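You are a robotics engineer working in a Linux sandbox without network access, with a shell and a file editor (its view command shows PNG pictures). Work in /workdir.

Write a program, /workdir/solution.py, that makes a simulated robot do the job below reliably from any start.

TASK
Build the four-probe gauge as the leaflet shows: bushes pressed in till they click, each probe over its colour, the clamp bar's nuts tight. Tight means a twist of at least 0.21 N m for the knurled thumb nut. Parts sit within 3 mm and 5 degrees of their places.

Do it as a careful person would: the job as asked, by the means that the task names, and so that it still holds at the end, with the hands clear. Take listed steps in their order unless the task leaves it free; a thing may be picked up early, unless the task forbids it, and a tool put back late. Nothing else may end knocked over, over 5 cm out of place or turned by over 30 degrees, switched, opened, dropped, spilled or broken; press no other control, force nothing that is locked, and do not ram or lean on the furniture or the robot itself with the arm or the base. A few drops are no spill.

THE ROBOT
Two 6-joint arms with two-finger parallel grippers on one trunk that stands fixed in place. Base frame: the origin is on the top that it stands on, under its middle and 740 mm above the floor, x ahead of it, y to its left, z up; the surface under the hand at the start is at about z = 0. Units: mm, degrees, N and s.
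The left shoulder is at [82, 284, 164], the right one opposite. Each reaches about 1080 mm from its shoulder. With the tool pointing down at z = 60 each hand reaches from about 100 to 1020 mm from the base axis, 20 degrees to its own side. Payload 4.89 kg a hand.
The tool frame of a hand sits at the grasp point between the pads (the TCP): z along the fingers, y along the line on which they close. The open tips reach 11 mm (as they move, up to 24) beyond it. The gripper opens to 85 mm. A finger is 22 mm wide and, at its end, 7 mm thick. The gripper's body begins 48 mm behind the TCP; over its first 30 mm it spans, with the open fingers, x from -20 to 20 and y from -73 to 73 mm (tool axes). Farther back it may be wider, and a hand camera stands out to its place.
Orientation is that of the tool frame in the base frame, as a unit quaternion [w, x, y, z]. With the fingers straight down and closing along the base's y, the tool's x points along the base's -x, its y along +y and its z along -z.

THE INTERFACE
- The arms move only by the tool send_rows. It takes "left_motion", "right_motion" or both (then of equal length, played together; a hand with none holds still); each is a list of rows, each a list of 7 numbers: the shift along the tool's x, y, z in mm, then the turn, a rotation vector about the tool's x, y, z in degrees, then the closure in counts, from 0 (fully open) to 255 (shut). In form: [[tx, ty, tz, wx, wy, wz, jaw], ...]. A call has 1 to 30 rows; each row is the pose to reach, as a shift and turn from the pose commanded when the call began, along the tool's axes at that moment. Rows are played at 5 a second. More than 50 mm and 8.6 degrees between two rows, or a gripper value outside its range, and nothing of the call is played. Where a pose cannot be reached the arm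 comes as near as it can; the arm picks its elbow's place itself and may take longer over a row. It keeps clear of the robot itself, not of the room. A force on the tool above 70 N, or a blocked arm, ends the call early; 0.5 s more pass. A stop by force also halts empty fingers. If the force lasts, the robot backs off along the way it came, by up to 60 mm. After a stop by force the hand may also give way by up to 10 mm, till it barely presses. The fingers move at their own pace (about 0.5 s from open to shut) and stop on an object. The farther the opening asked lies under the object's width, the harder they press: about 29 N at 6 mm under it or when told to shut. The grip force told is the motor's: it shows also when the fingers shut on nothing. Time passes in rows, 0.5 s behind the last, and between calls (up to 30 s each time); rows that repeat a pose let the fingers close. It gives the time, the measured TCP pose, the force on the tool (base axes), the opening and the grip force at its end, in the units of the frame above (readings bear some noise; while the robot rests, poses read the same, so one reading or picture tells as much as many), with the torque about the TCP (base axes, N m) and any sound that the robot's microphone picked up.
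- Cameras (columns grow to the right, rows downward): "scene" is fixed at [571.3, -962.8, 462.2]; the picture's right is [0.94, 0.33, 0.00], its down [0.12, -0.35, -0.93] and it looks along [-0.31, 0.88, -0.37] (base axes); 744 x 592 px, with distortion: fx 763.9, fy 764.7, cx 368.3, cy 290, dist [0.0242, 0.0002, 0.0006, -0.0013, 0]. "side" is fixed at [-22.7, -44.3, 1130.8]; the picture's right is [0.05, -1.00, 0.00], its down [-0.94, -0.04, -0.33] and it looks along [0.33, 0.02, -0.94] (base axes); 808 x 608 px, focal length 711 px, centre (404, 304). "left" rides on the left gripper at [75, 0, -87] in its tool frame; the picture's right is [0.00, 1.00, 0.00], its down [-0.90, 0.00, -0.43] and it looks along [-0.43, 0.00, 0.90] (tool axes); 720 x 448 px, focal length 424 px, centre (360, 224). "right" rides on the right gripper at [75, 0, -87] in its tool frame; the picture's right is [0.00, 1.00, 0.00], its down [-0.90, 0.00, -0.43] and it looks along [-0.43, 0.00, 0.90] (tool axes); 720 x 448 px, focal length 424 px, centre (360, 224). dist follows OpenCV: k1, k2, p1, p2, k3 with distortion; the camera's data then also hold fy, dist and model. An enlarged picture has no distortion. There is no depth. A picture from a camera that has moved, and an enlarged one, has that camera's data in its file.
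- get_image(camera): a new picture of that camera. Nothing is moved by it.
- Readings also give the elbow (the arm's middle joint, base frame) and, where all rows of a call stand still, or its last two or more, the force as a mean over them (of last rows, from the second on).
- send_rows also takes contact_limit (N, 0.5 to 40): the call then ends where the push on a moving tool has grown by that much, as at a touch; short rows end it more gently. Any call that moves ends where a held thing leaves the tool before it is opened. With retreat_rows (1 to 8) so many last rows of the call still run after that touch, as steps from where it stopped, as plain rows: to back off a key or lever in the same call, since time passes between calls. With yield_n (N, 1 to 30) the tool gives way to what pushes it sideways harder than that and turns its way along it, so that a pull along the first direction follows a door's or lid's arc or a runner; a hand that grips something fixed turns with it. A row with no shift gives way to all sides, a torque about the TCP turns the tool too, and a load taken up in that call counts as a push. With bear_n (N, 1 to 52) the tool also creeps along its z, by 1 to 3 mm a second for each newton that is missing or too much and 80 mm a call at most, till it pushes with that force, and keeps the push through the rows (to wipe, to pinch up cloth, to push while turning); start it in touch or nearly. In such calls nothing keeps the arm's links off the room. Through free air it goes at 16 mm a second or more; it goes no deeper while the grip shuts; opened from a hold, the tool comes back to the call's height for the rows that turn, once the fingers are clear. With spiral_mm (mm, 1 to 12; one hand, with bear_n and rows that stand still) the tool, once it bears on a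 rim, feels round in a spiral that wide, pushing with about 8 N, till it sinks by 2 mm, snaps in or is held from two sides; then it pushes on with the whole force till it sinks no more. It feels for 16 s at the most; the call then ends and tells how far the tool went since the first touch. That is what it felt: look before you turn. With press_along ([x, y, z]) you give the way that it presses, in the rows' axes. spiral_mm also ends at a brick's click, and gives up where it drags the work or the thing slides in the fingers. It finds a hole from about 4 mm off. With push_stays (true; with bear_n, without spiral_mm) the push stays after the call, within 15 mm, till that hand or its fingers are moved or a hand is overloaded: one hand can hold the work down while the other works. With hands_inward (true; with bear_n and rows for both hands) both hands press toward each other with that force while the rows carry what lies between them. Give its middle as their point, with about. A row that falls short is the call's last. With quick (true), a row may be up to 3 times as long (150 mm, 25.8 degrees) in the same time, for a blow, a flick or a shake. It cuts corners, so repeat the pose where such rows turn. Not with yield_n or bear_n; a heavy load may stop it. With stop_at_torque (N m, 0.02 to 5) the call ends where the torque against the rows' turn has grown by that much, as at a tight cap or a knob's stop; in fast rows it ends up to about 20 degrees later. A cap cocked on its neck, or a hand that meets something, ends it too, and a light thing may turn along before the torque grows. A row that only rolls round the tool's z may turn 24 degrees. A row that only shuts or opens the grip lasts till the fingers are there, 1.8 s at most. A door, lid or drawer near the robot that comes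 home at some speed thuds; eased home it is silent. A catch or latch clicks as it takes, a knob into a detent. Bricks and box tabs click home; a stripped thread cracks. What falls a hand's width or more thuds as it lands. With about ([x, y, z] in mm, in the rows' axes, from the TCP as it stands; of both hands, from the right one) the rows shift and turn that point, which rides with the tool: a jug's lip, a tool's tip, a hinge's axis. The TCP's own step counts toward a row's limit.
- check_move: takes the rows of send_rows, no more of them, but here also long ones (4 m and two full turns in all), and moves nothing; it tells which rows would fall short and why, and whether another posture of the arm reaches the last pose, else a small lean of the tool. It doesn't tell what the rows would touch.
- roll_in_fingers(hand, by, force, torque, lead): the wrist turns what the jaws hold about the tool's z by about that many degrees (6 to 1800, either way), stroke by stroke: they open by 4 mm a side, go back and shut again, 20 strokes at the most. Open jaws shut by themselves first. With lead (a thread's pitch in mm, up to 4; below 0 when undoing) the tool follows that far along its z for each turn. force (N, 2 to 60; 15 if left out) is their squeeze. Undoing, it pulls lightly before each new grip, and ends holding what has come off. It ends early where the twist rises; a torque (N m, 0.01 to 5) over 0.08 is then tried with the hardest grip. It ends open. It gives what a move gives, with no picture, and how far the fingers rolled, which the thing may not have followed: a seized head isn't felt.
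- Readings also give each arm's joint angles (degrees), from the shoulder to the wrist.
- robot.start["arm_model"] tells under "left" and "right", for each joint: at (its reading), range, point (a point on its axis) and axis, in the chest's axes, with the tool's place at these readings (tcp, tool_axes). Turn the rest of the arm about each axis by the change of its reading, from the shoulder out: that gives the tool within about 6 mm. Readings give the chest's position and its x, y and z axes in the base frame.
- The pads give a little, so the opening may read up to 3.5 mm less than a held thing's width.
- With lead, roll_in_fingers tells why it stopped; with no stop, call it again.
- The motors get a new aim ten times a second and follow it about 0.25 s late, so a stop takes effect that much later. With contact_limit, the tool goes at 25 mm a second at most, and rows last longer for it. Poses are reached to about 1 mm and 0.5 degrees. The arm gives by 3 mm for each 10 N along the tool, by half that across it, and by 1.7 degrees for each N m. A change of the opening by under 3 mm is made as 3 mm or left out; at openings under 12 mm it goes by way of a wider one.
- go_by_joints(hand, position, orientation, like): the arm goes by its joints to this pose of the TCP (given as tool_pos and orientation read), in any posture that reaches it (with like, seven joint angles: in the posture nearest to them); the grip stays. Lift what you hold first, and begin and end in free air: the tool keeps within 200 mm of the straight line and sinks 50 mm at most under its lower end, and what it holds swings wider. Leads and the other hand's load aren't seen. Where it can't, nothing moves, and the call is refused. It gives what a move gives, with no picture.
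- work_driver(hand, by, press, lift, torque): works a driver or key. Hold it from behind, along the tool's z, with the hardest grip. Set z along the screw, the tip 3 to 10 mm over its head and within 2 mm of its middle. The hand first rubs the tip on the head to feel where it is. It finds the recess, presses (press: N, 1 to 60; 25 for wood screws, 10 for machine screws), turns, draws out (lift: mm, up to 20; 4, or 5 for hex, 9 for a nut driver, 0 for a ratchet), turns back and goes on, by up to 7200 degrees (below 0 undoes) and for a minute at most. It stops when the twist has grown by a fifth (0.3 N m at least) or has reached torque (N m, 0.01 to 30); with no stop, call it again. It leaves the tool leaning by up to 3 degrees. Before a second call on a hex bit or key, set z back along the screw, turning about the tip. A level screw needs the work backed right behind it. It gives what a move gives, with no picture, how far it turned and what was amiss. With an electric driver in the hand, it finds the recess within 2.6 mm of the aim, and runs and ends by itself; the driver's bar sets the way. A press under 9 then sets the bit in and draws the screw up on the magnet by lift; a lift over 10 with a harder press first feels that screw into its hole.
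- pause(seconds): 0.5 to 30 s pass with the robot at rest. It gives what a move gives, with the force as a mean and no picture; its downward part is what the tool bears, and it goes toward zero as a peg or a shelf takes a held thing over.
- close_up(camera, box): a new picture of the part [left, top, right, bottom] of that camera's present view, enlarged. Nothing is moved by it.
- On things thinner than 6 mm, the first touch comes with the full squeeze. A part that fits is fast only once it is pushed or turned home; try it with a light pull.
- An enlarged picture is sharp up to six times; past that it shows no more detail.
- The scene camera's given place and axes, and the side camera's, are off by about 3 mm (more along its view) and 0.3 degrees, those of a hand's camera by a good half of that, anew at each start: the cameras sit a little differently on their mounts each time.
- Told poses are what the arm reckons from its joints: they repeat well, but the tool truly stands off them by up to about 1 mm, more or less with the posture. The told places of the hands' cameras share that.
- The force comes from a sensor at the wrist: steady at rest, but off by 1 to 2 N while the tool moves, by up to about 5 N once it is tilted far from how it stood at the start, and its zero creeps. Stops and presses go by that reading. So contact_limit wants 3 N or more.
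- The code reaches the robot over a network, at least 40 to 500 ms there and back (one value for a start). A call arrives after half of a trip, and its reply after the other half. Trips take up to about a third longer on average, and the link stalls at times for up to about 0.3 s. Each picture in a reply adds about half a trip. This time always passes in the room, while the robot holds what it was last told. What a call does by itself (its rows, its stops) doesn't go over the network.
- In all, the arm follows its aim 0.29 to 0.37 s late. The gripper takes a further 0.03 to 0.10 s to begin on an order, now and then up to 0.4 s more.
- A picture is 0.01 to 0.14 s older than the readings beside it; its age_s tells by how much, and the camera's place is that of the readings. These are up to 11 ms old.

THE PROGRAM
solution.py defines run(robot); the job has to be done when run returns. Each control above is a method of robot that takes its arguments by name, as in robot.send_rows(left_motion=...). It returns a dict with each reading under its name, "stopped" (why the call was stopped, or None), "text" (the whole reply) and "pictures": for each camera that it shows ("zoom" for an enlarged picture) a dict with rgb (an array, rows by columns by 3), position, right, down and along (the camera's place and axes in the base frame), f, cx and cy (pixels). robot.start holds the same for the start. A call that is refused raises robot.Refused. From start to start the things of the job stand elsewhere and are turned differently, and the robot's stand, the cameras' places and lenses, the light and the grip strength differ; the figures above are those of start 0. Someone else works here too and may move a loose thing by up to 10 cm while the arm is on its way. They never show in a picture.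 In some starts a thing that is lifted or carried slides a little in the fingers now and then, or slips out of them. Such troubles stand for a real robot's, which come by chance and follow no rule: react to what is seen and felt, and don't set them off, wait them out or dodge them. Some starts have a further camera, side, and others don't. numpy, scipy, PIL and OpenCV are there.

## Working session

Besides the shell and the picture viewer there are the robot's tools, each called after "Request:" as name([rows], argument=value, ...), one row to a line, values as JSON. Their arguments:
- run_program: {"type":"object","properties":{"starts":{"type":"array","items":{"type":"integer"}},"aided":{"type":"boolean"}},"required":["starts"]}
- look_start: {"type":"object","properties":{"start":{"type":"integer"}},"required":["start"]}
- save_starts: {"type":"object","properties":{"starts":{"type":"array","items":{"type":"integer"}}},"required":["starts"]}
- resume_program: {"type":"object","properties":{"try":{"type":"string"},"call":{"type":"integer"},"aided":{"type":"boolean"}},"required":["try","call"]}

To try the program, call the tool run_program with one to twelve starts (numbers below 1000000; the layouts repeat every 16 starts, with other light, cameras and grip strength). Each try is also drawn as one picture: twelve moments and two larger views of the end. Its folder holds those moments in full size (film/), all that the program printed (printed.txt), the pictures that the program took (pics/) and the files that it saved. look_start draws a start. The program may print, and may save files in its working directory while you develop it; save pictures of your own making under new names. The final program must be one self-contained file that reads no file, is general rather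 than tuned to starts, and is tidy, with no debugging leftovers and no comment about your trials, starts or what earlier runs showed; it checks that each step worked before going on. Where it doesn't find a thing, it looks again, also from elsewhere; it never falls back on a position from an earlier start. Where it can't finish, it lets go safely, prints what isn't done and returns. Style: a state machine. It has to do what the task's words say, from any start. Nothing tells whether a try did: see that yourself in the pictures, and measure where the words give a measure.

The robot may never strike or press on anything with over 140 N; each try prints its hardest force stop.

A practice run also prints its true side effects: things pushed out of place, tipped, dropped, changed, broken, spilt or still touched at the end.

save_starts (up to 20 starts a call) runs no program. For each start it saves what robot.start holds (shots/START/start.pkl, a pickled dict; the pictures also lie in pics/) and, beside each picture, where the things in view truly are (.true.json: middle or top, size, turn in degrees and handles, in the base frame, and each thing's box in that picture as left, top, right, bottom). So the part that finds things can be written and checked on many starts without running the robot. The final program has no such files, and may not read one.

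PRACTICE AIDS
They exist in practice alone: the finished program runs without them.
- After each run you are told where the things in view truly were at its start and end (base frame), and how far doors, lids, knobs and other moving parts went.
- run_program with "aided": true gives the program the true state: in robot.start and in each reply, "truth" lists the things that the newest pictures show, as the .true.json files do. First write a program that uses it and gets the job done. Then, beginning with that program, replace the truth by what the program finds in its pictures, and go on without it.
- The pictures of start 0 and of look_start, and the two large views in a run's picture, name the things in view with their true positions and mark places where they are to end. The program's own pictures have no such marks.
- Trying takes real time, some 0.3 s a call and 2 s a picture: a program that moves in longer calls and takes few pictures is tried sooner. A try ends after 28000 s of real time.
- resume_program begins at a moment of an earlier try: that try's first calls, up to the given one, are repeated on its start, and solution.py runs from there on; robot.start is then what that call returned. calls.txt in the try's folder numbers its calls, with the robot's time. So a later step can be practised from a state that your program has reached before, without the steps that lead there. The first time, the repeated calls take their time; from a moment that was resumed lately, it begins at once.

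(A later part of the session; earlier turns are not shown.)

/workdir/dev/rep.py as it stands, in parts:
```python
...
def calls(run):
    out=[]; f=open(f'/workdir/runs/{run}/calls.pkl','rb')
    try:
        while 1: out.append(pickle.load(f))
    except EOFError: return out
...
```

Request:
run_program(starts=[208,209,210,211,212,213,214,215], aided=false)

```text
start 208: the program ran to its end; ended at 1442 s after 480 calls; force stops 0; side effects: none; picture: runs/027_start208/film.png
truly, at the start (base frame, mm): gauge frame middle [336.0, -85.0, 67.0], turned 102.0 degrees; red gauge probe middle [392.0, 128.0, 15.0], turned 175.0 degrees; yellow gauge probe middle [363.0, 251.0, 48.0], turned -90.0 degrees; green gauge probe middle [246.0, 149.0, 15.0], turned -170.0 degrees; blue gauge probe middle [363.0, 203.0, 45.0], turned -90.0 degrees; red clamp bar middle [355.0, -374.0, 37.0], turned -92.0 degrees; brass guide bush middle [328.0, 366.0, 10.0], turned 13.0 degrees; brass guide bush middle [305.0, 114.0, 21.0], turned -112.0 degrees; brass guide bush middle [397.0, 171.0, 21.0], turned 178.0 degrees; brass guide bush middle [356.0, 62.0, 13.0], turned 140.0 degrees; knurled thumb nut middle [274.0, -445.0, 16.0], turned 52.0 degrees; knurled thumb nut middle [245.0, -269.0, 16.0], turned 57.0 degrees; leaflet middle [545.0, -126.0, 133.0], turned -83.0 degrees; bush board middle [318.0, 179.0, 17.0], turned -90.0 degrees
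truly, at the end (base frame, mm): gauge frame middle [334.0, -85.0, 67.0], turned 101.0 degrees; red gauge probe middle [346.0, -144.0, 68.0], turned 138.0 degrees; yellow gauge probe middle [338.0, -105.0, 59.0], turned -90.0 degrees; green gauge probe middle [330.0, -66.0, 65.0], turned -154.0 degrees; blue gauge probe middle [322.0, -27.0, 62.0], turned -136.0 degrees; red clamp bar middle [335.0, -85.0, 129.0], turned -79.0 degrees; brass guide bush middle [346.0, -144.0, 69.0], turned 19.0 degrees; brass guide bush middle [322.0, -27.0, 69.0], turned -151.0 degrees; brass guide bush middle [330.0, -66.0, 69.0], turned 176.0 degrees; brass guide bush middle [338.0, -105.0, 69.0], turned -40.0 degrees; knurled thumb nut middle [314.0, 15.0, 127.0], turned 18.0 degrees; knurled thumb nut middle [354.0, -185.0, 127.0], turned 1.0 degrees; white wiping cloth middle [254.0, -773.0, 18.0], its own corners [[295.0, -857.0, 1.0], [218.0, -820.0, 1.0], [207.0, -773.0, 1.0], [290.0, -643.0, 1.0]], 30% lying open; clamp bar board middle [310.0, -373.0, 10.0], turned -92.0 degrees
the gauge is built

start 209: the program ran to its end; ended at 2100 s after 723 calls; force stops 0; side effects: none; picture: runs/027_start209/film.png
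truly, at the start (base frame, mm): gauge frame middle [293.0, -88.0, 67.0], turned -112.0 degrees; red gauge probe middle [405.0, 229.0, 15.0], turned -11.0 degrees; yellow gauge probe middle [363.0, 251.0, 48.0], turned -90.0 degrees; green gauge probe middle [229.0, 131.0, 12.0], turned -122.0 degrees; blue gauge probe middle [363.0, 203.0, 45.0], turned -90.0 degrees; red clamp bar middle [360.0, -396.0, 37.0], turned -99.0 degrees; brass guide bush middle [241.0, 263.0, 21.0], turned 111.0 degrees; brass guide bush middle [327.0, 241.0, 21.0], turned -18.0 degrees; brass guide bush middle [455.0, 34.0, 10.0], turned -168.0 degrees; brass guide bush middle [258.0, 80.0, 21.0], turned -38.0 degrees; knurled thumb nut middle [231.0, -303.0, 12.0], turned 168.0 degrees; knurled thumb nut middle [409.0, -424.0, 12.0], turned 42.0 degrees; leaflet middle [570.0, -63.0, 133.0], turned -86.0 degrees; bush board middle [318.0, 179.0, 17.0], turned -90.0 degrees
truly, at the end (base frame, mm): gauge frame middle [292.0, -88.0, 67.0], turned -112.0 degrees; red gauge probe middle [315.0, -32.0, 68.0], turned 66.0 degrees; yellow gauge probe middle [300.0, -69.0, 59.0], turned -112.0 degrees; green gauge probe middle [285.0, -106.0, 65.0], turned -91.0 degrees; blue gauge probe middle [270.0, -143.0, 62.0], turned -113.0 degrees; red clamp bar middle [292.0, -87.0, 129.0], turned -112.0 degrees; brass guide bush middle [269.0, -143.0, 69.0], turned 114.0 degrees; brass guide bush middle [299.0, -69.0, 69.0], turned -88.0 degrees; brass guide bush middle [284.0, -106.0, 69.0], turned 111.0 degrees; brass guide bush middle [314.0, -32.0, 69.0], turned -54.0 degrees; knurled thumb nut middle [330.0, 7.0, 127.0], turned 86.0 degrees; knurled thumb nut middle [254.0, -182.0, 127.0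], turned -72.0 degrees; white wiping cloth middle [254.0, -773.0, 18.0], its own corners [[295.0, -857.0, 1.0], [218.0, -820.0, 1.0], [207.0, -773.0, 1.0], [290.0, -643.0, 1.0]], 30% lying open; clamp bar board middle [316.0, -389.0, 10.0], turned -99.0 degrees
pick: the bush does not come up freely
insert: the left arm's move ended early: stopped in row 9 (left hand): the held thing left the tool; the commanded pose is now the measured one
pick: the green probe is not where it was
insert: the right arm's move ended early: stopped in row 4 (right hand): the held thing left the tool; the commanded pose is now the measured one
the gauge is built

start 210: the program ran to its end; ended at 1454 s after 539 calls; force stops 0; side effects: none; picture: runs/027_start210/film.png
truly, at the start (base frame, mm): gauge frame middle [253.0, -75.0, 67.0], turned 98.0 degrees; red gauge probe middle [279.0, 321.0, 7.0], turned 81.0 degrees; yellow gauge probe middle [363.0, 251.0, 48.0], turned -90.0 degrees; green gauge probe middle [339.0, 333.0, 7.0], turned 123.0 degrees; blue gauge probe middle [363.0, 203.0, 45.0], turned -90.0 degrees; red clamp bar middle [366.0, -371.0, 37.0], turned -87.0 degrees; brass guide bush middle [402.0, 146.0, 21.0], turned -167.0 degrees; brass guide bush middle [402.0, 240.0, 21.0], turned -12.0 degrees; brass guide bush middle [419.0, 62.0, 11.0], turned -176.0 degrees; brass guide bush middle [323.0, 117.0, 21.0], turned -105.0 degrees; knurled thumb nut middle [400.0, -280.0, 16.0], turned 8.0 degrees; knurled thumb nut middle [263.0, -400.0, 16.0], turned -176.0 degrees; leaflet middle [555.0, -72.0, 133.0], turned -95.0 degrees; bush board middle [318.0, 179.0, 17.0], turned -90.0 degrees
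truly, at the end (base frame, mm): gauge frame middle [252.0, -75.0, 67.0], turned 98.0 degrees; red gauge probe middle [261.0, -135.0, 68.0], turned -134.0 degrees; yellow gauge probe middle [255.0, -95.0, 59.0], turned -111.0 degrees; green gauge probe middle [249.0, -55.0, 65.0], turned 13.0 degrees; blue gauge probe middle [243.0, -16.0, 62.0], turned -96.0 degrees; red clamp bar middle [253.0, -75.0, 129.0], turned -82.0 degrees; brass guide bush middle [255.0, -95.0, 69.0], turned 162.0 degrees; brass guide bush middle [243.0, -16.0, 69.0], turned -96.0 degrees; brass guide bush middle [261.0, -135.0, 69.0], turned 84.0 degrees; brass guide bush middle [249.0, -56.0, 69.0], turned -109.0 degrees; knurled thumb nut middle [237.0, 26.0, 127.0], turned -15.0 degrees; knurled thumb nut middle [267.0, -176.0, 127.0], turned 152.0 degrees; white wiping cloth middle [254.0, -773.0, 18.0], its own corners [[295.0, -857.0, 1.0], [218.0, -820.0, 1.0], [207.0, -773.0, 1.0], [290.0, -643.0, 1.0]], 30% lying open; clamp bar board middle [321.0, -374.0, 10.0], turned -87.0 degrees; orange wiping cloth middle [15.0, -746.0, 15.0], its own corners [[-29.0, -867.0, 10.0], [9.0, -789.0, 1.0], [80.0, -643.0, 1.0], [110.0, -765.0, 1.0]], 32% lying open
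pick: the green probe is not where it was
pick: the green probe is not where it was
the gauge is built

start 211: the program ran to its end; ended at 1532 s after 510 calls; force stops 0; side effects: none; picture: runs/027_start211/film.png
truly, at the start (base frame, mm): gauge frame middle [314.0, -46.0, 67.0], turned 161.0 degrees; red gauge probe middle [241.0, 301.0, 7.0], turned 96.0 degrees; yellow gauge probe middle [333.0, 260.0, 48.0], turned -88.0 degrees; green gauge probe middle [282.0, 125.0, 15.0], turned 175.0 degrees; blue gauge probe middle [335.0, 212.0, 45.0], turned -88.0 degrees; red clamp bar middle [365.0, -398.0, 37.0], turned -102.0 degrees; brass guide bush middle [240.0, 86.0, 21.0], turned -163.0 degrees; brass guide bush middle [294.0, 278.0, 21.0], turned 160.0 degrees; brass guide bush middle [332.0, 6.0, 10.0], turned 93.0 degrees; brass guide bush middle [411.0, 289.0, 13.0], turned -17.0 degrees; knurled thumb nut middle [264.0, -260.0, 16.0], turned 130.0 degrees; knurled thumb nut middle [270.0, -332.0, 16.0], turned 121.0 degrees; leaflet middle [571.0, -70.0, 133.0], turned -93.0 degrees; bush board middle [291.0, 187.0, 17.0], turned -88.0 degrees
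truly, at the end (base frame, mm): gauge frame middle [313.0, -47.0, 67.0], turned 161.0 degrees; red gauge probe middle [370.0, -66.0, 68.0], turned -17.0 degrees; yellow gauge probe middle [333.0, -54.0, 59.0], turned -116.0 degrees; green gauge probe middle [295.0, -40.0, 65.0], turned 2.0 degrees; blue gauge probe middle [257.0, -27.0, 62.0], turned -151.0 degrees; red clamp bar middle [314.0, -47.0, 129.0], turned -19.0 degrees; brass guide bush middle [294.0, -41.0, 69.0], turned 177.0 degrees; brass guide bush middle [370.0, -67.0, 69.0], turned 158.0 degrees; brass guide bush middle [257.0, -27.0, 69.0], turned -6.0 degrees; brass guide bush middle [332.0, -54.0, 69.0], turned -65.0 degrees; knurled thumb nut middle [410.0, -80.0, 127.0], turned 123.0 degrees; knurled thumb nut middle [217.0, -14.0, 127.0], turned 99.0 degrees; white wiping cloth middle [254.0, -773.0, 18.0], its own corners [[295.0, -857.0, 1.0], [218.0, -820.0, 1.0], [207.0, -773.0, 1.0], [290.0, -643.0, 1.0]], 30% lying open; clamp bar board middle [321.0, -388.0, 10.0], turned -102.0 degrees; orange wiping cloth middle [15.0, -746.0, 15.0], its own corners [[-29.0, -867.0, 10.0], [9.0, -789.0, 1.0], [80.0, -643.0, 1.0], [110.0, -765.0, 1.0]], 32% lying open
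pick: the green probe does not come up freely
the gauge is built

start 212: the program ran to its end; ended at 1496 s after 520 calls; force stops 0; side effects: none; picture: runs/027_start212/film.png
truly, at the start (base frame, mm): gauge frame middle [214.0, -84.0, 67.0], turned -26.0 degrees; red gauge probe middle [173.0, 200.0, 11.0], turned -27.0 degrees; yellow gauge probe middle [313.0, 251.0, 48.0], turned -90.0 degrees; green gauge probe middle [260.0, 265.0, 15.0], turned -147.0 degrees; blue gauge probe middle [313.0, 203.0, 45.0], turned -90.0 degrees; red clamp bar middle [304.0, -403.0, 37.0], turned -94.0 degrees; brass guide bush middle [201.0, 244.0, 21.0], turned 29.0 degrees; brass guide bush middle [267.0, 211.0, 21.0], turned -171.0 degrees; brass guide bush middle [172.0, 25.0, 13.0], turned 48.0 degrees; brass guide bush middle [260.0, 104.0, 21.0], turned -56.0 degrees; knurled thumb nut middle [170.0, -278.0, 12.0], turned 152.0 degrees; knurled thumb nut middle [347.0, -380.0, 16.0], turned -179.0 degrees; leaflet middle [503.0, -110.0, 133.0], turned -96.0 degrees; bush board middle [268.0, 179.0, 17.0], turned -90.0 degrees
truly, at the end (base frame, mm): gauge frame middle [214.0, -85.0, 67.0], turned -26.0 degrees; red gauge probe middle [160.0, -59.0, 68.0], turned -9.0 degrees; yellow gauge probe middle [196.0, -76.0, 59.0], turned -129.0 degrees; green gauge probe middle [232.0, -94.0, 65.0], turned -29.0 degrees; blue gauge probe middle [267.0, -112.0, 62.0], turned -98.0 degrees; red clamp bar middle [213.0, -86.0, 129.0], turned -26.0 degrees; brass guide bush middle [232.0, -94.0, 69.0], turned 20.0 degrees; brass guide bush middle [267.0, -112.0, 69.0], turned 132.0 degrees; brass guide bush middle [160.0, -59.0, 69.0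], turned 42.0 degrees; brass guide bush middle [196.0, -76.0, 69.0], turned -61.0 degrees; knurled thumb nut middle [122.0, -40.0, 127.0], turned 65.0 degrees; knurled thumb nut middle [305.0, -130.0, 127.0], turned 104.0 degrees; white wiping cloth middle [204.0, -773.0, 18.0], its own corners [[245.0, -857.0, 1.0], [168.0, -820.0, 1.0], [157.0, -773.0, 1.0], [240.0, -643.0, 1.0]], 30% lying open; clamp bar board middle [259.0, -400.0, 10.0], turned -94.0 degrees
pick: the green probe is not where it was
the gauge is built

start 213: the program ran to its end; ended at 1245 s after 441 calls; force stops 0; side effects: none; picture: runs/027_start213/film.png
truly, at the start (base frame, mm): gauge frame middle [271.0, -85.0, 67.0], turned 8.0 degrees; red gauge probe middle [266.0, 255.0, 15.0], turned 14.0 degrees; yellow gauge probe middle [319.0, 254.0, 48.0], turned -90.0 degrees; green gauge probe middle [355.0, 75.0, 12.0], turned -14.0 degrees; blue gauge probe middle [318.0, 206.0, 45.0], turned -90.0 degrees; red clamp bar middle [306.0, -330.0, 37.0], turned -93.0 degrees; brass guide bush middle [184.0, 139.0, 21.0], turned -116.0 degrees; brass guide bush middle [363.0, 266.0, 21.0], turned 142.0 degrees; brass guide bush middle [189.0, 93.0, 21.0], turned 134.0 degrees; brass guide bush middle [273.0, 139.0, 21.0], turned -159.0 degrees; knurled thumb nut middle [358.0, -333.0, 12.0], turned 22.0 degrees; knurled thumb nut middle [207.0, -333.0, 16.0], turned 58.0 degrees; leaflet middle [525.0, -75.0, 133.0], turned -88.0 degrees; bush board middle [273.0, 182.0, 17.0], turned -90.0 degrees; clamp bar board middle [261.0, -328.0, 10.0], turned -93.0 degrees
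truly, at the end (base frame, mm): gauge frame middle [271.0, -85.0, 67.0], turned 8.0 degrees; red gauge probe middle [211.0, -95.0, 68.0], turned 0.0 degrees; yellow gauge probe middle [251.0, -89.0, 59.0], turned -159.0 degrees; green gauge probe middle [291.0, -82.0, 65.0], turned 9.0 degrees; blue gauge probe middle [330.0, -76.0, 62.0], turned -149.0 degrees; red clamp bar middle [271.0, -85.0, 129.0], turned 8.0 degrees; brass guide bush middle [211.0, -94.0, 69.0], turned -152.0 degrees; brass guide bush middle [330.0, -76.0, 69.0], turned 74.0 degrees; brass guide bush middle [251.0, -88.0, 69.0], turned 104.0 degrees; brass guide bush middle [291.0, -82.0, 69.0], turned -157.0 degrees; knurled thumb nut middle [170.0, -100.0, 127.0], turned 52.0 degrees; knurled thumb nut middle [372.0, -70.0, 127.0], turned 44.0 degrees; white wiping cloth middle [204.0, -773.0, 18.0], its own corners [[245.0, -857.0, 1.0], [168.0, -820.0, 1.0], [157.0, -773.0, 1.0], [240.0, -643.0, 1.0]], 30% lying open; clamp bar board middle [261.0, -328.0, 10.0], turned -93.0 degrees
the gauge is built

start 214: the program ran to its end; ended at 1384 s after 477 calls; force stops 0; side effects: none; picture: runs/027_start214/film.png
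truly, at the start (base frame, mm): gauge frame middle [363.0, -42.0, 67.0], turned -94.0 degrees; red gauge probe middle [423.0, 346.0, 7.0], turned 87.0 degrees; yellow gauge probe middle [413.0, 301.0, 48.0], turned -90.0 degrees; green gauge probe middle [355.0, 145.0, 15.0], turned -18.0 degrees; blue gauge probe middle [413.0, 253.0, 45.0], turned -90.0 degrees; red clamp bar middle [413.0, -311.0, 37.0], turned -90.0 degrees; brass guide bush middle [290.0, 282.0, 21.0], turned -174.0 degrees; brass guide bush middle [277.0, 383.0, 13.0], turned 114.0 degrees; brass guide bush middle [362.0, 238.0, 21.0], turned 136.0 degrees; brass guide bush middle [439.0, 44.0, 10.0], turned -27.0 degrees; knurled thumb nut middle [322.0, -212.0, 16.0], turned 158.0 degrees; knurled thumb nut middle [268.0, -246.0, 9.0], turned -134.0 degrees; leaflet middle [601.0, 22.0, 133.0], turned -85.0 degrees; bush board middle [368.0, 229.0, 17.0], turned -90.0 degrees; clamp bar board middle [368.0, -311.0, 10.0], turned -90.0 degrees
truly, at the end (base frame, mm): gauge frame middle [361.0, -42.0, 67.0], turned -94.0 degrees; red gauge probe middle [366.0, 18.0, 68.0], turned 77.0 degrees; yellow gauge probe middle [363.0, -22.0, 59.0], turned -98.0 degrees; green gauge probe middle [360.0, -62.0, 65.0], turned -35.0 degrees; blue gauge probe middle [357.0, -102.0, 62.0], turned -170.0 degrees; red clamp bar middle [361.0, -42.0, 129.0], turned -94.0 degrees; brass guide bush middle [366.0, 18.0, 69.0], turned 110.0 degrees; brass guide bush middle [363.0, -22.0, 69.0], turned 121.0 degrees; brass guide bush middle [357.0, -102.0, 69.0], turned 72.0 degrees; brass guide bush middle [360.0, -62.0, 69.0], turned -81.0 degrees; knurled thumb nut middle [354.0, -144.0, 127.0], turned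 91.0 degrees; knurled thumb nut middle [369.0, 59.0, 127.0], turned 177.0 degrees; white wiping cloth middle [304.0, -723.0, 18.0], its own corners [[345.0, -807.0, 1.0], [268.0, -770.0, 1.0], [257.0, -723.0, 1.0], [340.0, -593.0, 1.0]], 30% lying open; orange wiping cloth middle [65.0, -696.0, 15.0], its own corners [[21.0, -817.0, 10.0], [59.0, -739.0, 1.0], [130.0, -593.0, 1.0], [160.0, -715.0, 1.0]], 32% lying open; clamp bar board middle [368.0, -311.0, 10.0], turned -90.0 degrees
the gauge is built

start 215: the program ran to its end; ended at 1258 s after 464 calls; force stops 0; side effects: none; picture: runs/027_start215/film.png
truly, at the start (base frame, mm): gauge frame middle [326.0, -85.0, 67.0], turned -115.0 degrees; red gauge probe middle [240.0, 124.0, 15.0], turned 179.0 degrees; yellow gauge probe middle [363.0, 251.0, 48.0], turned -90.0 degrees; green gauge probe middle [393.0, 76.0, 12.0], turned 6.0 degrees; blue gauge probe middle [363.0, 203.0, 45.0], turned -90.0 degrees; red clamp bar middle [363.0, -361.0, 37.0], turned -90.0 degrees; brass guide bush middle [230.0, 291.0, 13.0], turned -11.0 degrees; brass guide bush middle [402.0, 188.0, 21.0], turned -178.0 degrees; brass guide bush middle [304.0, 118.0, 21.0], turned -54.0 degrees; brass guide bush middle [203.0, 169.0, 9.0], turned -84.0 degrees; knurled thumb nut middle [320.0, -327.0, 16.0], turned 93.0 degrees; knurled thumb nut middle [286.0, -493.0, 12.0], turned -47.0 degrees; leaflet middle [551.0, -187.0, 133.0], turned -85.0 degrees; bush board middle [318.0, 179.0, 17.0], turned -90.0 degrees
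truly, at the end (base frame, mm): gauge frame middle [326.0, -85.0, 67.0], turned -115.0 degrees; red gauge probe middle [351.0, -31.0, 68.0], turned -141.0 degrees; yellow gauge probe middle [334.0, -67.0, 59.0], turned -171.0 degrees; green gauge probe middle [317.0, -103.0, 65.0], turned -15.0 degrees; blue gauge probe middle [300.0, -140.0, 62.0], turned -159.0 degrees; red clamp bar middle [326.0, -85.0, 129.0], turned -115.0 degrees; brass guide bush middle [317.0, -103.0, 69.0], turned -114.0 degrees; brass guide bush middle [334.0, -67.0, 69.0], turned 168.0 degrees; brass guide bush middle [300.0, -139.0, 69.0], turned -19.0 degrees; brass guide bush middle [351.0, -31.0, 69.0], turned -151.0 degrees; knurled thumb nut middle [283.0, -178.0, 127.0], turned 24.0 degrees; knurled thumb nut middle [369.0, 7.0, 127.0], turned 127.0 degrees; white wiping cloth middle [254.0, -773.0, 18.0], its own corners [[295.0, -857.0, 1.0], [218.0, -820.0, 1.0], [207.0, -773.0, 1.0], [290.0, -643.0, 1.0]], 30% lying open; clamp bar board middle [318.0, -361.0, 10.0], turned -90.0 degrees; orange wiping cloth middle [15.0, -746.0, 15.0], its own corners [[-29.0, -867.0, 10.0], [9.0, -789.0, 1.0], [80.0, -643.0, 1.0], [110.0, -765.0, 1.0]], 32% lying open
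the gauge is built
```

View /workdir/runs/027_start210/film.png

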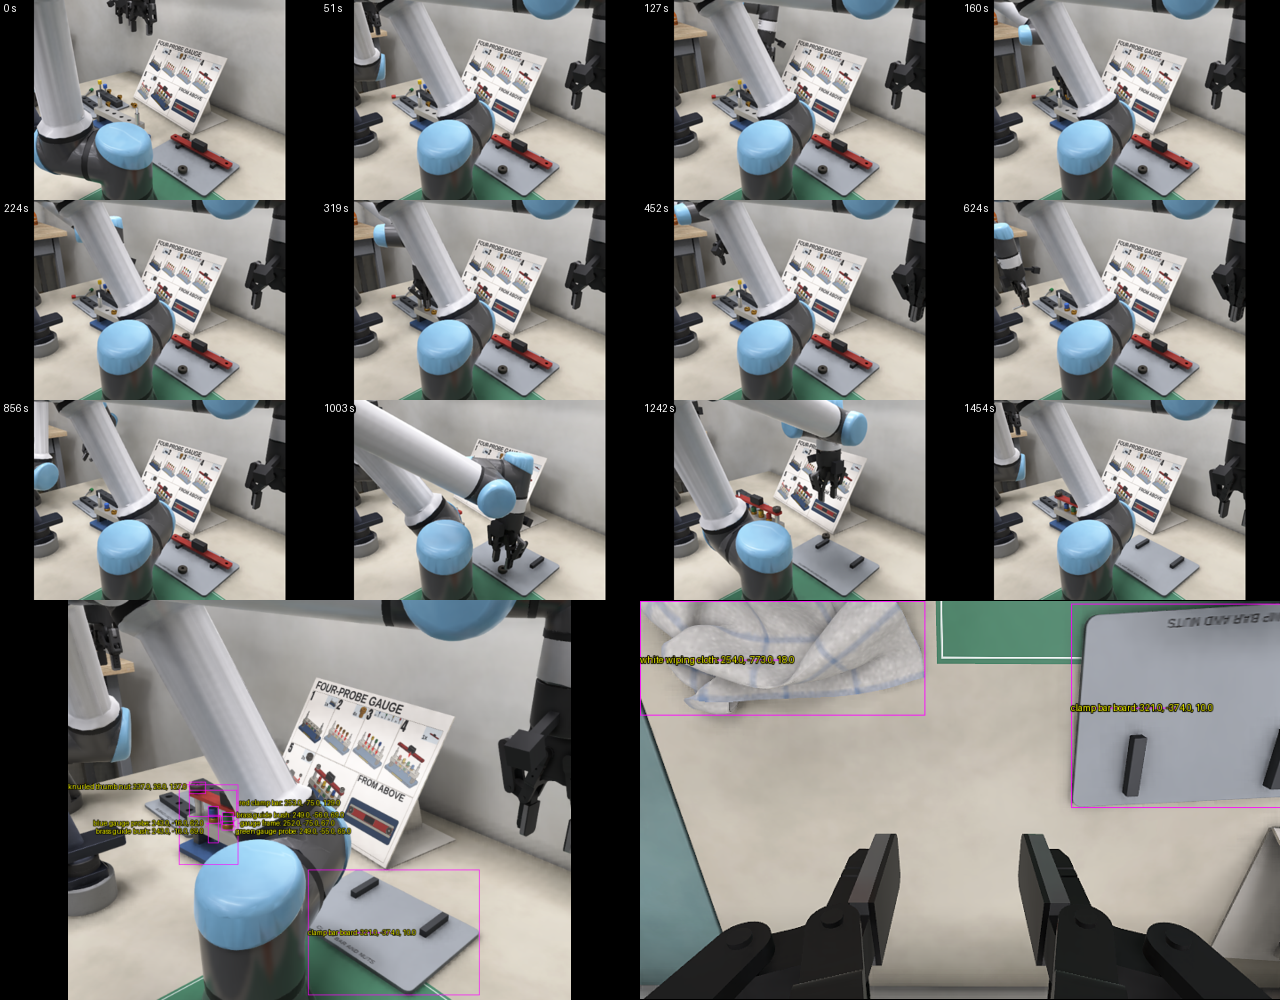

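```bash
cd /workdir; ls runs/027_start210 runs/027_start210/film; ls runs/027_start210/pics | wc -l; cat runs/027_start210/printed.txt; awk '{printf "%s:%s ", $1, substr($4,1,3)}' runs/027_start210/calls.txt
```

```text
runs/027_start210:
calls.txt
film
film.png
pics
printed.txt
solution.py

runs/027_start210/film:
00_0s.png
01_51s.png
02_127s.png
03_160s.png
04_224s.png
05_319s.png
06_452s.png
07_624s.png
08_856s.png
09_1003s.png
10_1242s.png
11_1454s.png
366
pick: the green probe is not where it was
pick: the green probe is not where it was
the gauge is built
1:sen 2:sen 3:sen 4:sen 5:get 6:sen 7:get 8:sen 9:get 10:sen 11:get 12:sen 13:get 14:sen 15:get 16:sen 17:sen 18:get 19:sen 20:get 21:sen 22:get 23:sen 24:get 25:sen 26:get 27:sen 28:get 29:sen 30:sen 31:get 32:sen 33:get 34:sen 35:get 36:sen 37:sen 38:get 39:sen 40:sen 41:get 42:sen 43:get 44:sen 45:get 46:sen 47:get 48:sen 49:clo 50:sen 51:clo 52:sen 53:clo 54:sen 55:sen 56:sen 57:clo 58:sen 59:sen 60:sen 61:sen 62:sen 63:sen 64:get 65:clo 66:sen 67:get 68:clo 69:sen 70:sen 71:sen 72:sen 73:sen 74:sen 75:clo 76:sen 77:sen 78:sen 79:sen 80:sen 81:sen 82:clo 83:sen 84:clo 85:sen 86:clo 87:sen 88:sen 89:clo 90:sen 91:sen 92:sen 93:sen 94:sen 95:sen 96:get 97:clo 98:sen 99:get 100:clo 101:sen 102:sen 103:sen 104:sen 105:sen 106:sen 107:clo 108:sen 109:sen 110:sen 111:sen 112:sen 113:sen 114:clo 115:sen 116:clo 117:sen 118:clo 119:sen 120:sen 121:clo 122:sen 123:sen 124:sen 125:sen 126:sen 127:sen 128:get 129:clo 130:sen 131:get 132:clo 133:sen 134:sen 135:sen 136:sen 137:sen 138:sen 139:clo 140:sen 141:sen 142:sen 143:sen 144:sen 145:sen 146:clo 147:sen 148:clo 149:sen 150:clo 151:sen 152:sen 153:clo 154:sen 155:sen 156:sen 157:sen 158:sen 159:sen 160:sen 161:sen 162:sen 163:sen 164:sen 165:sen 166:sen 167:clo 168:sen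 169:clo 170:sen 171:clo 172:sen 173:sen 174:clo 175:sen 176:sen 177:sen 178:sen 179:sen 180:sen 181:get 182:clo 183:sen 184:get 185:clo 186:sen 187:sen 188:sen 189:sen 190:sen 191:sen 192:clo 193:sen 194:sen 195:sen 196:sen 197:sen 198:sen 199:sen 200:clo 201:sen 202:clo 203:sen 204:clo 205:sen 206:sen 207:sen 208:clo 209:sen 210:sen 211:sen 212:sen 213:sen 214:sen 215:get 216:clo 217:clo 218:clo 219:sen 220:get 221:clo 222:clo 223:clo 224:sen 225:sen 226:sen 227:sen 228:sen 229:sen 230:sen 231:sen 232:clo 233:sen 234:clo 235:sen 236:clo 237:sen 238:clo 239:sen 240:sen 241:clo 242:sen 243:sen 244:sen 245:sen 246:sen 247:sen 248:get 249:clo 250:clo 251:clo 252:sen 253:get 254:clo 255:clo 256:clo 257:sen 258:sen 259:sen 260:sen 261:sen 262:sen 263:sen 264:clo 265:sen 266:clo 267:sen 268:clo 269:sen 270:clo 271:sen 272:sen 273:clo 274:sen 275:sen 276:sen 277:sen 278:sen 279:sen 280:sen 281:sen 282:sen 283:sen 284:sen 285:sen 286:clo 287:sen 288:clo 289:sen 290:clo 291:sen 292:sen 293:clo 294:sen 295:sen 296:sen 297:sen 298:sen 299:sen 300:get 301:clo 302:clo 303:clo 304:sen 305:get 306:clo 307:clo 308:clo 309:sen 310:sen 311:sen 312:sen 313:sen 314:sen 315:sen 316:clo 317:sen 318:clo 319:sen 320:clo 321:sen 322:clo 323:sen 324:sen 325:clo 326:sen 327:sen 328:get 329:sen 330:get 331:sen 332:get 333:sen 334:get 335:sen 336:get 337:sen 338:get 339:sen 340:sen 341:get 342:sen 343:get 344:sen 345:get 346:sen 347:get 348:sen 349:get 350:sen 351:get 352:sen 353:sen 354:clo 355:sen 356:clo 357:sen 358:clo 359:sen 360:sen 361:clo 362:sen 363:sen 364:get 365:sen 366:get 367:sen 368:get 369:sen 370:get 371:sen 372:get 373:sen 374:get 375:sen 376:sen 377:get 378:sen 379:get 380:sen 381:get 382:sen 383:get 384:sen 385:get 386:sen 387:get 388:sen 389:sen 390:clo 391:sen 392:clo 393:sen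 394:clo 395:sen 396:sen 397:clo 398:sen 399:sen 400:sen 401:sen 402:sen 403:sen 404:get 405:clo 406:clo 407:clo 408:sen 409:get 410:clo 411:clo 412:clo 413:sen 414:sen 415:sen 416:sen 417:sen 418:sen 419:sen 420:clo 421:sen 422:sen 423:clo 424:sen 425:clo 426:sen 427:get 428:sen 429:get 430:sen 431:get 432:sen 433:sen 434:get 435:sen 436:sen 437:sen 438:sen 439:sen 440:get 441:get 442:sen 443:get 444:get 445:sen 446:sen 447:sen 448:sen 449:sen 450:sen 451:sen 452:get 453:sen 454:sen 455:clo 456:sen 457:clo 458:sen 459:clo 460:sen 461:sen 462:sen 463:clo 464:sen 465:sen 466:sen 467:sen 468:sen 469:sen 470:get 471:clo 472:sen 473:get 474:clo 475:sen 476:sen 477:sen 478:sen 479:get 480:clo 481:sen 482:sen 483:sen 484:sen 485:sen 486:sen 487:sen 488:sen 489:sen 490:sen 491:sen 492:clo 493:sen 494:sen 495:sen 496:rol 497:rol 498:rol 499:sen 500:sen 501:clo 502:sen 503:clo 504:sen 505:clo 506:sen 507:sen 508:clo 509:sen 510:sen 511:sen 512:sen 513:sen 514:sen 515:get 516:clo 517:sen 518:get 519:clo 520:sen 521:sen 522:sen 523:sen 524:sen 525:sen 526:sen 527:sen 528:sen 529:sen 530:sen 531:clo 532:sen 533:sen 534:sen 535:rol 536:rol 537:rol 538:sen 539:sen 
```

```bash
cd /workdir && ls runs/027_start210/pics | grep png | tr '\n' ' '; python3 - <<'P'
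import re
n=0
for l in open('/workdir/runs/027_start210/calls.txt'):
    p=l.split()
    if p[3] in('get_image','close_up'):
        n+=1
        if int(p[0]) in (318,320,322,325,354,356,358,361,390,392,394,397): print(p[0],n)
P
```

```text
000_left.png 000_right.png 000_scene.png 000_side.png 006_right.png 009_right.png 011_right.png 013_right.png 016_right.png 018_right.png 022_left.png 024_left.png 026_left.png 029_left.png 031_left.png 033_left.png 037_right.png 040_right.png 042_right.png 046_right.png 051_left.png 053_left.png 056_left.png 058_left.png 061_zoom.png 063_zoom.png 066_zoom.png 071_zoom.png 080_left.png 081_zoom.png 083_left.png 084_zoom.png 093_zoom.png 101_zoom.png 103_zoom.png 106_zoom.png 110_zoom.png 118_left.png 119_zoom.png 121_left.png 122_zoom.png 130_zoom.png 138_zoom.png 140_zoom.png 143_zoom.png 146_zoom.png 154_left.png 155_zoom.png 157_left.png 158_zoom.png 166_zoom.png 174_zoom.png 176_zoom.png 178_zoom.png 182_zoom.png 198_zoom.png 200_zoom.png 202_zoom.png 205_zoom.png 213_right.png 214_zoom.png 216_right.png 217_zoom.png 225_zoom.png 234_zoom.png 236_zoom.png 238_zoom.png 243_zoom.png 250_left.png 251_zoom.png 252_zoom.png 253_zoom.png 256_left.png 257_zoom.png 258_zoom.png 259_zoom.png 268_zoom.png 271_zoom.png 273_zoom.png 275_zoom.png 278_zoom.png 286_left.png 287_zoom.png 288_zoom.png 289_zoom.png 291_left.png 292_zoom.png 293_zoom.png 294_zoom.png 302_zoom.png 304_zoom.png 307_zoom.png 309_zoom.png 312_zoom.png 326_zoom.png 328_zoom.png 330_zoom.png 334_zoom.png 341_left.png 342_zoom.png 343_zoom.png 344_zoom.png 346_left.png 347_zoom.png 348_zoom.png 349_zoom.png 358_zoom.png 360_zoom.png 362_zoom.png 364_zoom.png 367_zoom.png 370_left.png 373_left.png 375_left.png 377_left.png 379_left.png 381_left.png 384_right.png 386_right.png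 388_right.png 390_right.png 392_right.png 394_right.png 398_zoom.png 400_zoom.png 402_zoom.png 405_zoom.png 408_left.png 410_left.png 412_left.png 414_left.png 416_left.png 418_left.png 422_right.png 424_right.png 426_right.png 428_right.png 430_right.png 432_right.png 435_zoom.png 437_zoom.png 439_zoom.png 443_zoom.png 450_left.png 451_zoom.png 452_zoom.png 453_zoom.png 455_left.png 456_zoom.png 457_zoom.png 458_zoom.png 466_zoom.png 470_zoom.png 472_zoom.png 474_right.png 476_right.png 478_right.png 481_right.png 487_right.png 488_right.png 491_right.png 492_right.png 500_right.png 503_zoom.png 505_zoom.png 507_zoom.png 511_zoom.png 519_right.png 520_zoom.png 522_right.png 523_zoom.png 528_right.png 529_zoom.png 541_zoom.png 552_zoom.png 554_zoom.png 556_zoom.png 560_zoom.png 567_right.png 568_zoom.png 570_right.png 571_zoom.png 583_zoom.png 318 104
320 105
322 106
325 107
354 120
356 121
358 122
361 123
390 136
392 137
394 138
397 139
```

```bash
cd /workdir && python3 - <<'P'
import cv2,numpy as np
fs='360 362 364 367 398 400 402 405 435 437 439 443'.split()
ims=[cv2.resize(cv2.imread(f'runs/027_start210/pics/{f}_zoom.png'),(400,250),interpolation=cv2.INTER_AREA) for f in fs]
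cv2.imwrite('v/g210.png',np.vstack([np.hstack(ims[i:i+4]) for i in (0,4,8)]))
P
cat runs/027_start210/pics/367_zoom.json
```

```text
{"position": [386.3, 359.2, 184.5], "right": [-0.4551, 0.8905, 0.0015], "down": [0.811, 0.4152, -0.4121], "along": [-0.3676, -0.1863, -0.9111], "f": 769.2, "cx": 362.7, "cy": 41.8, "age_s": 0.05}
```

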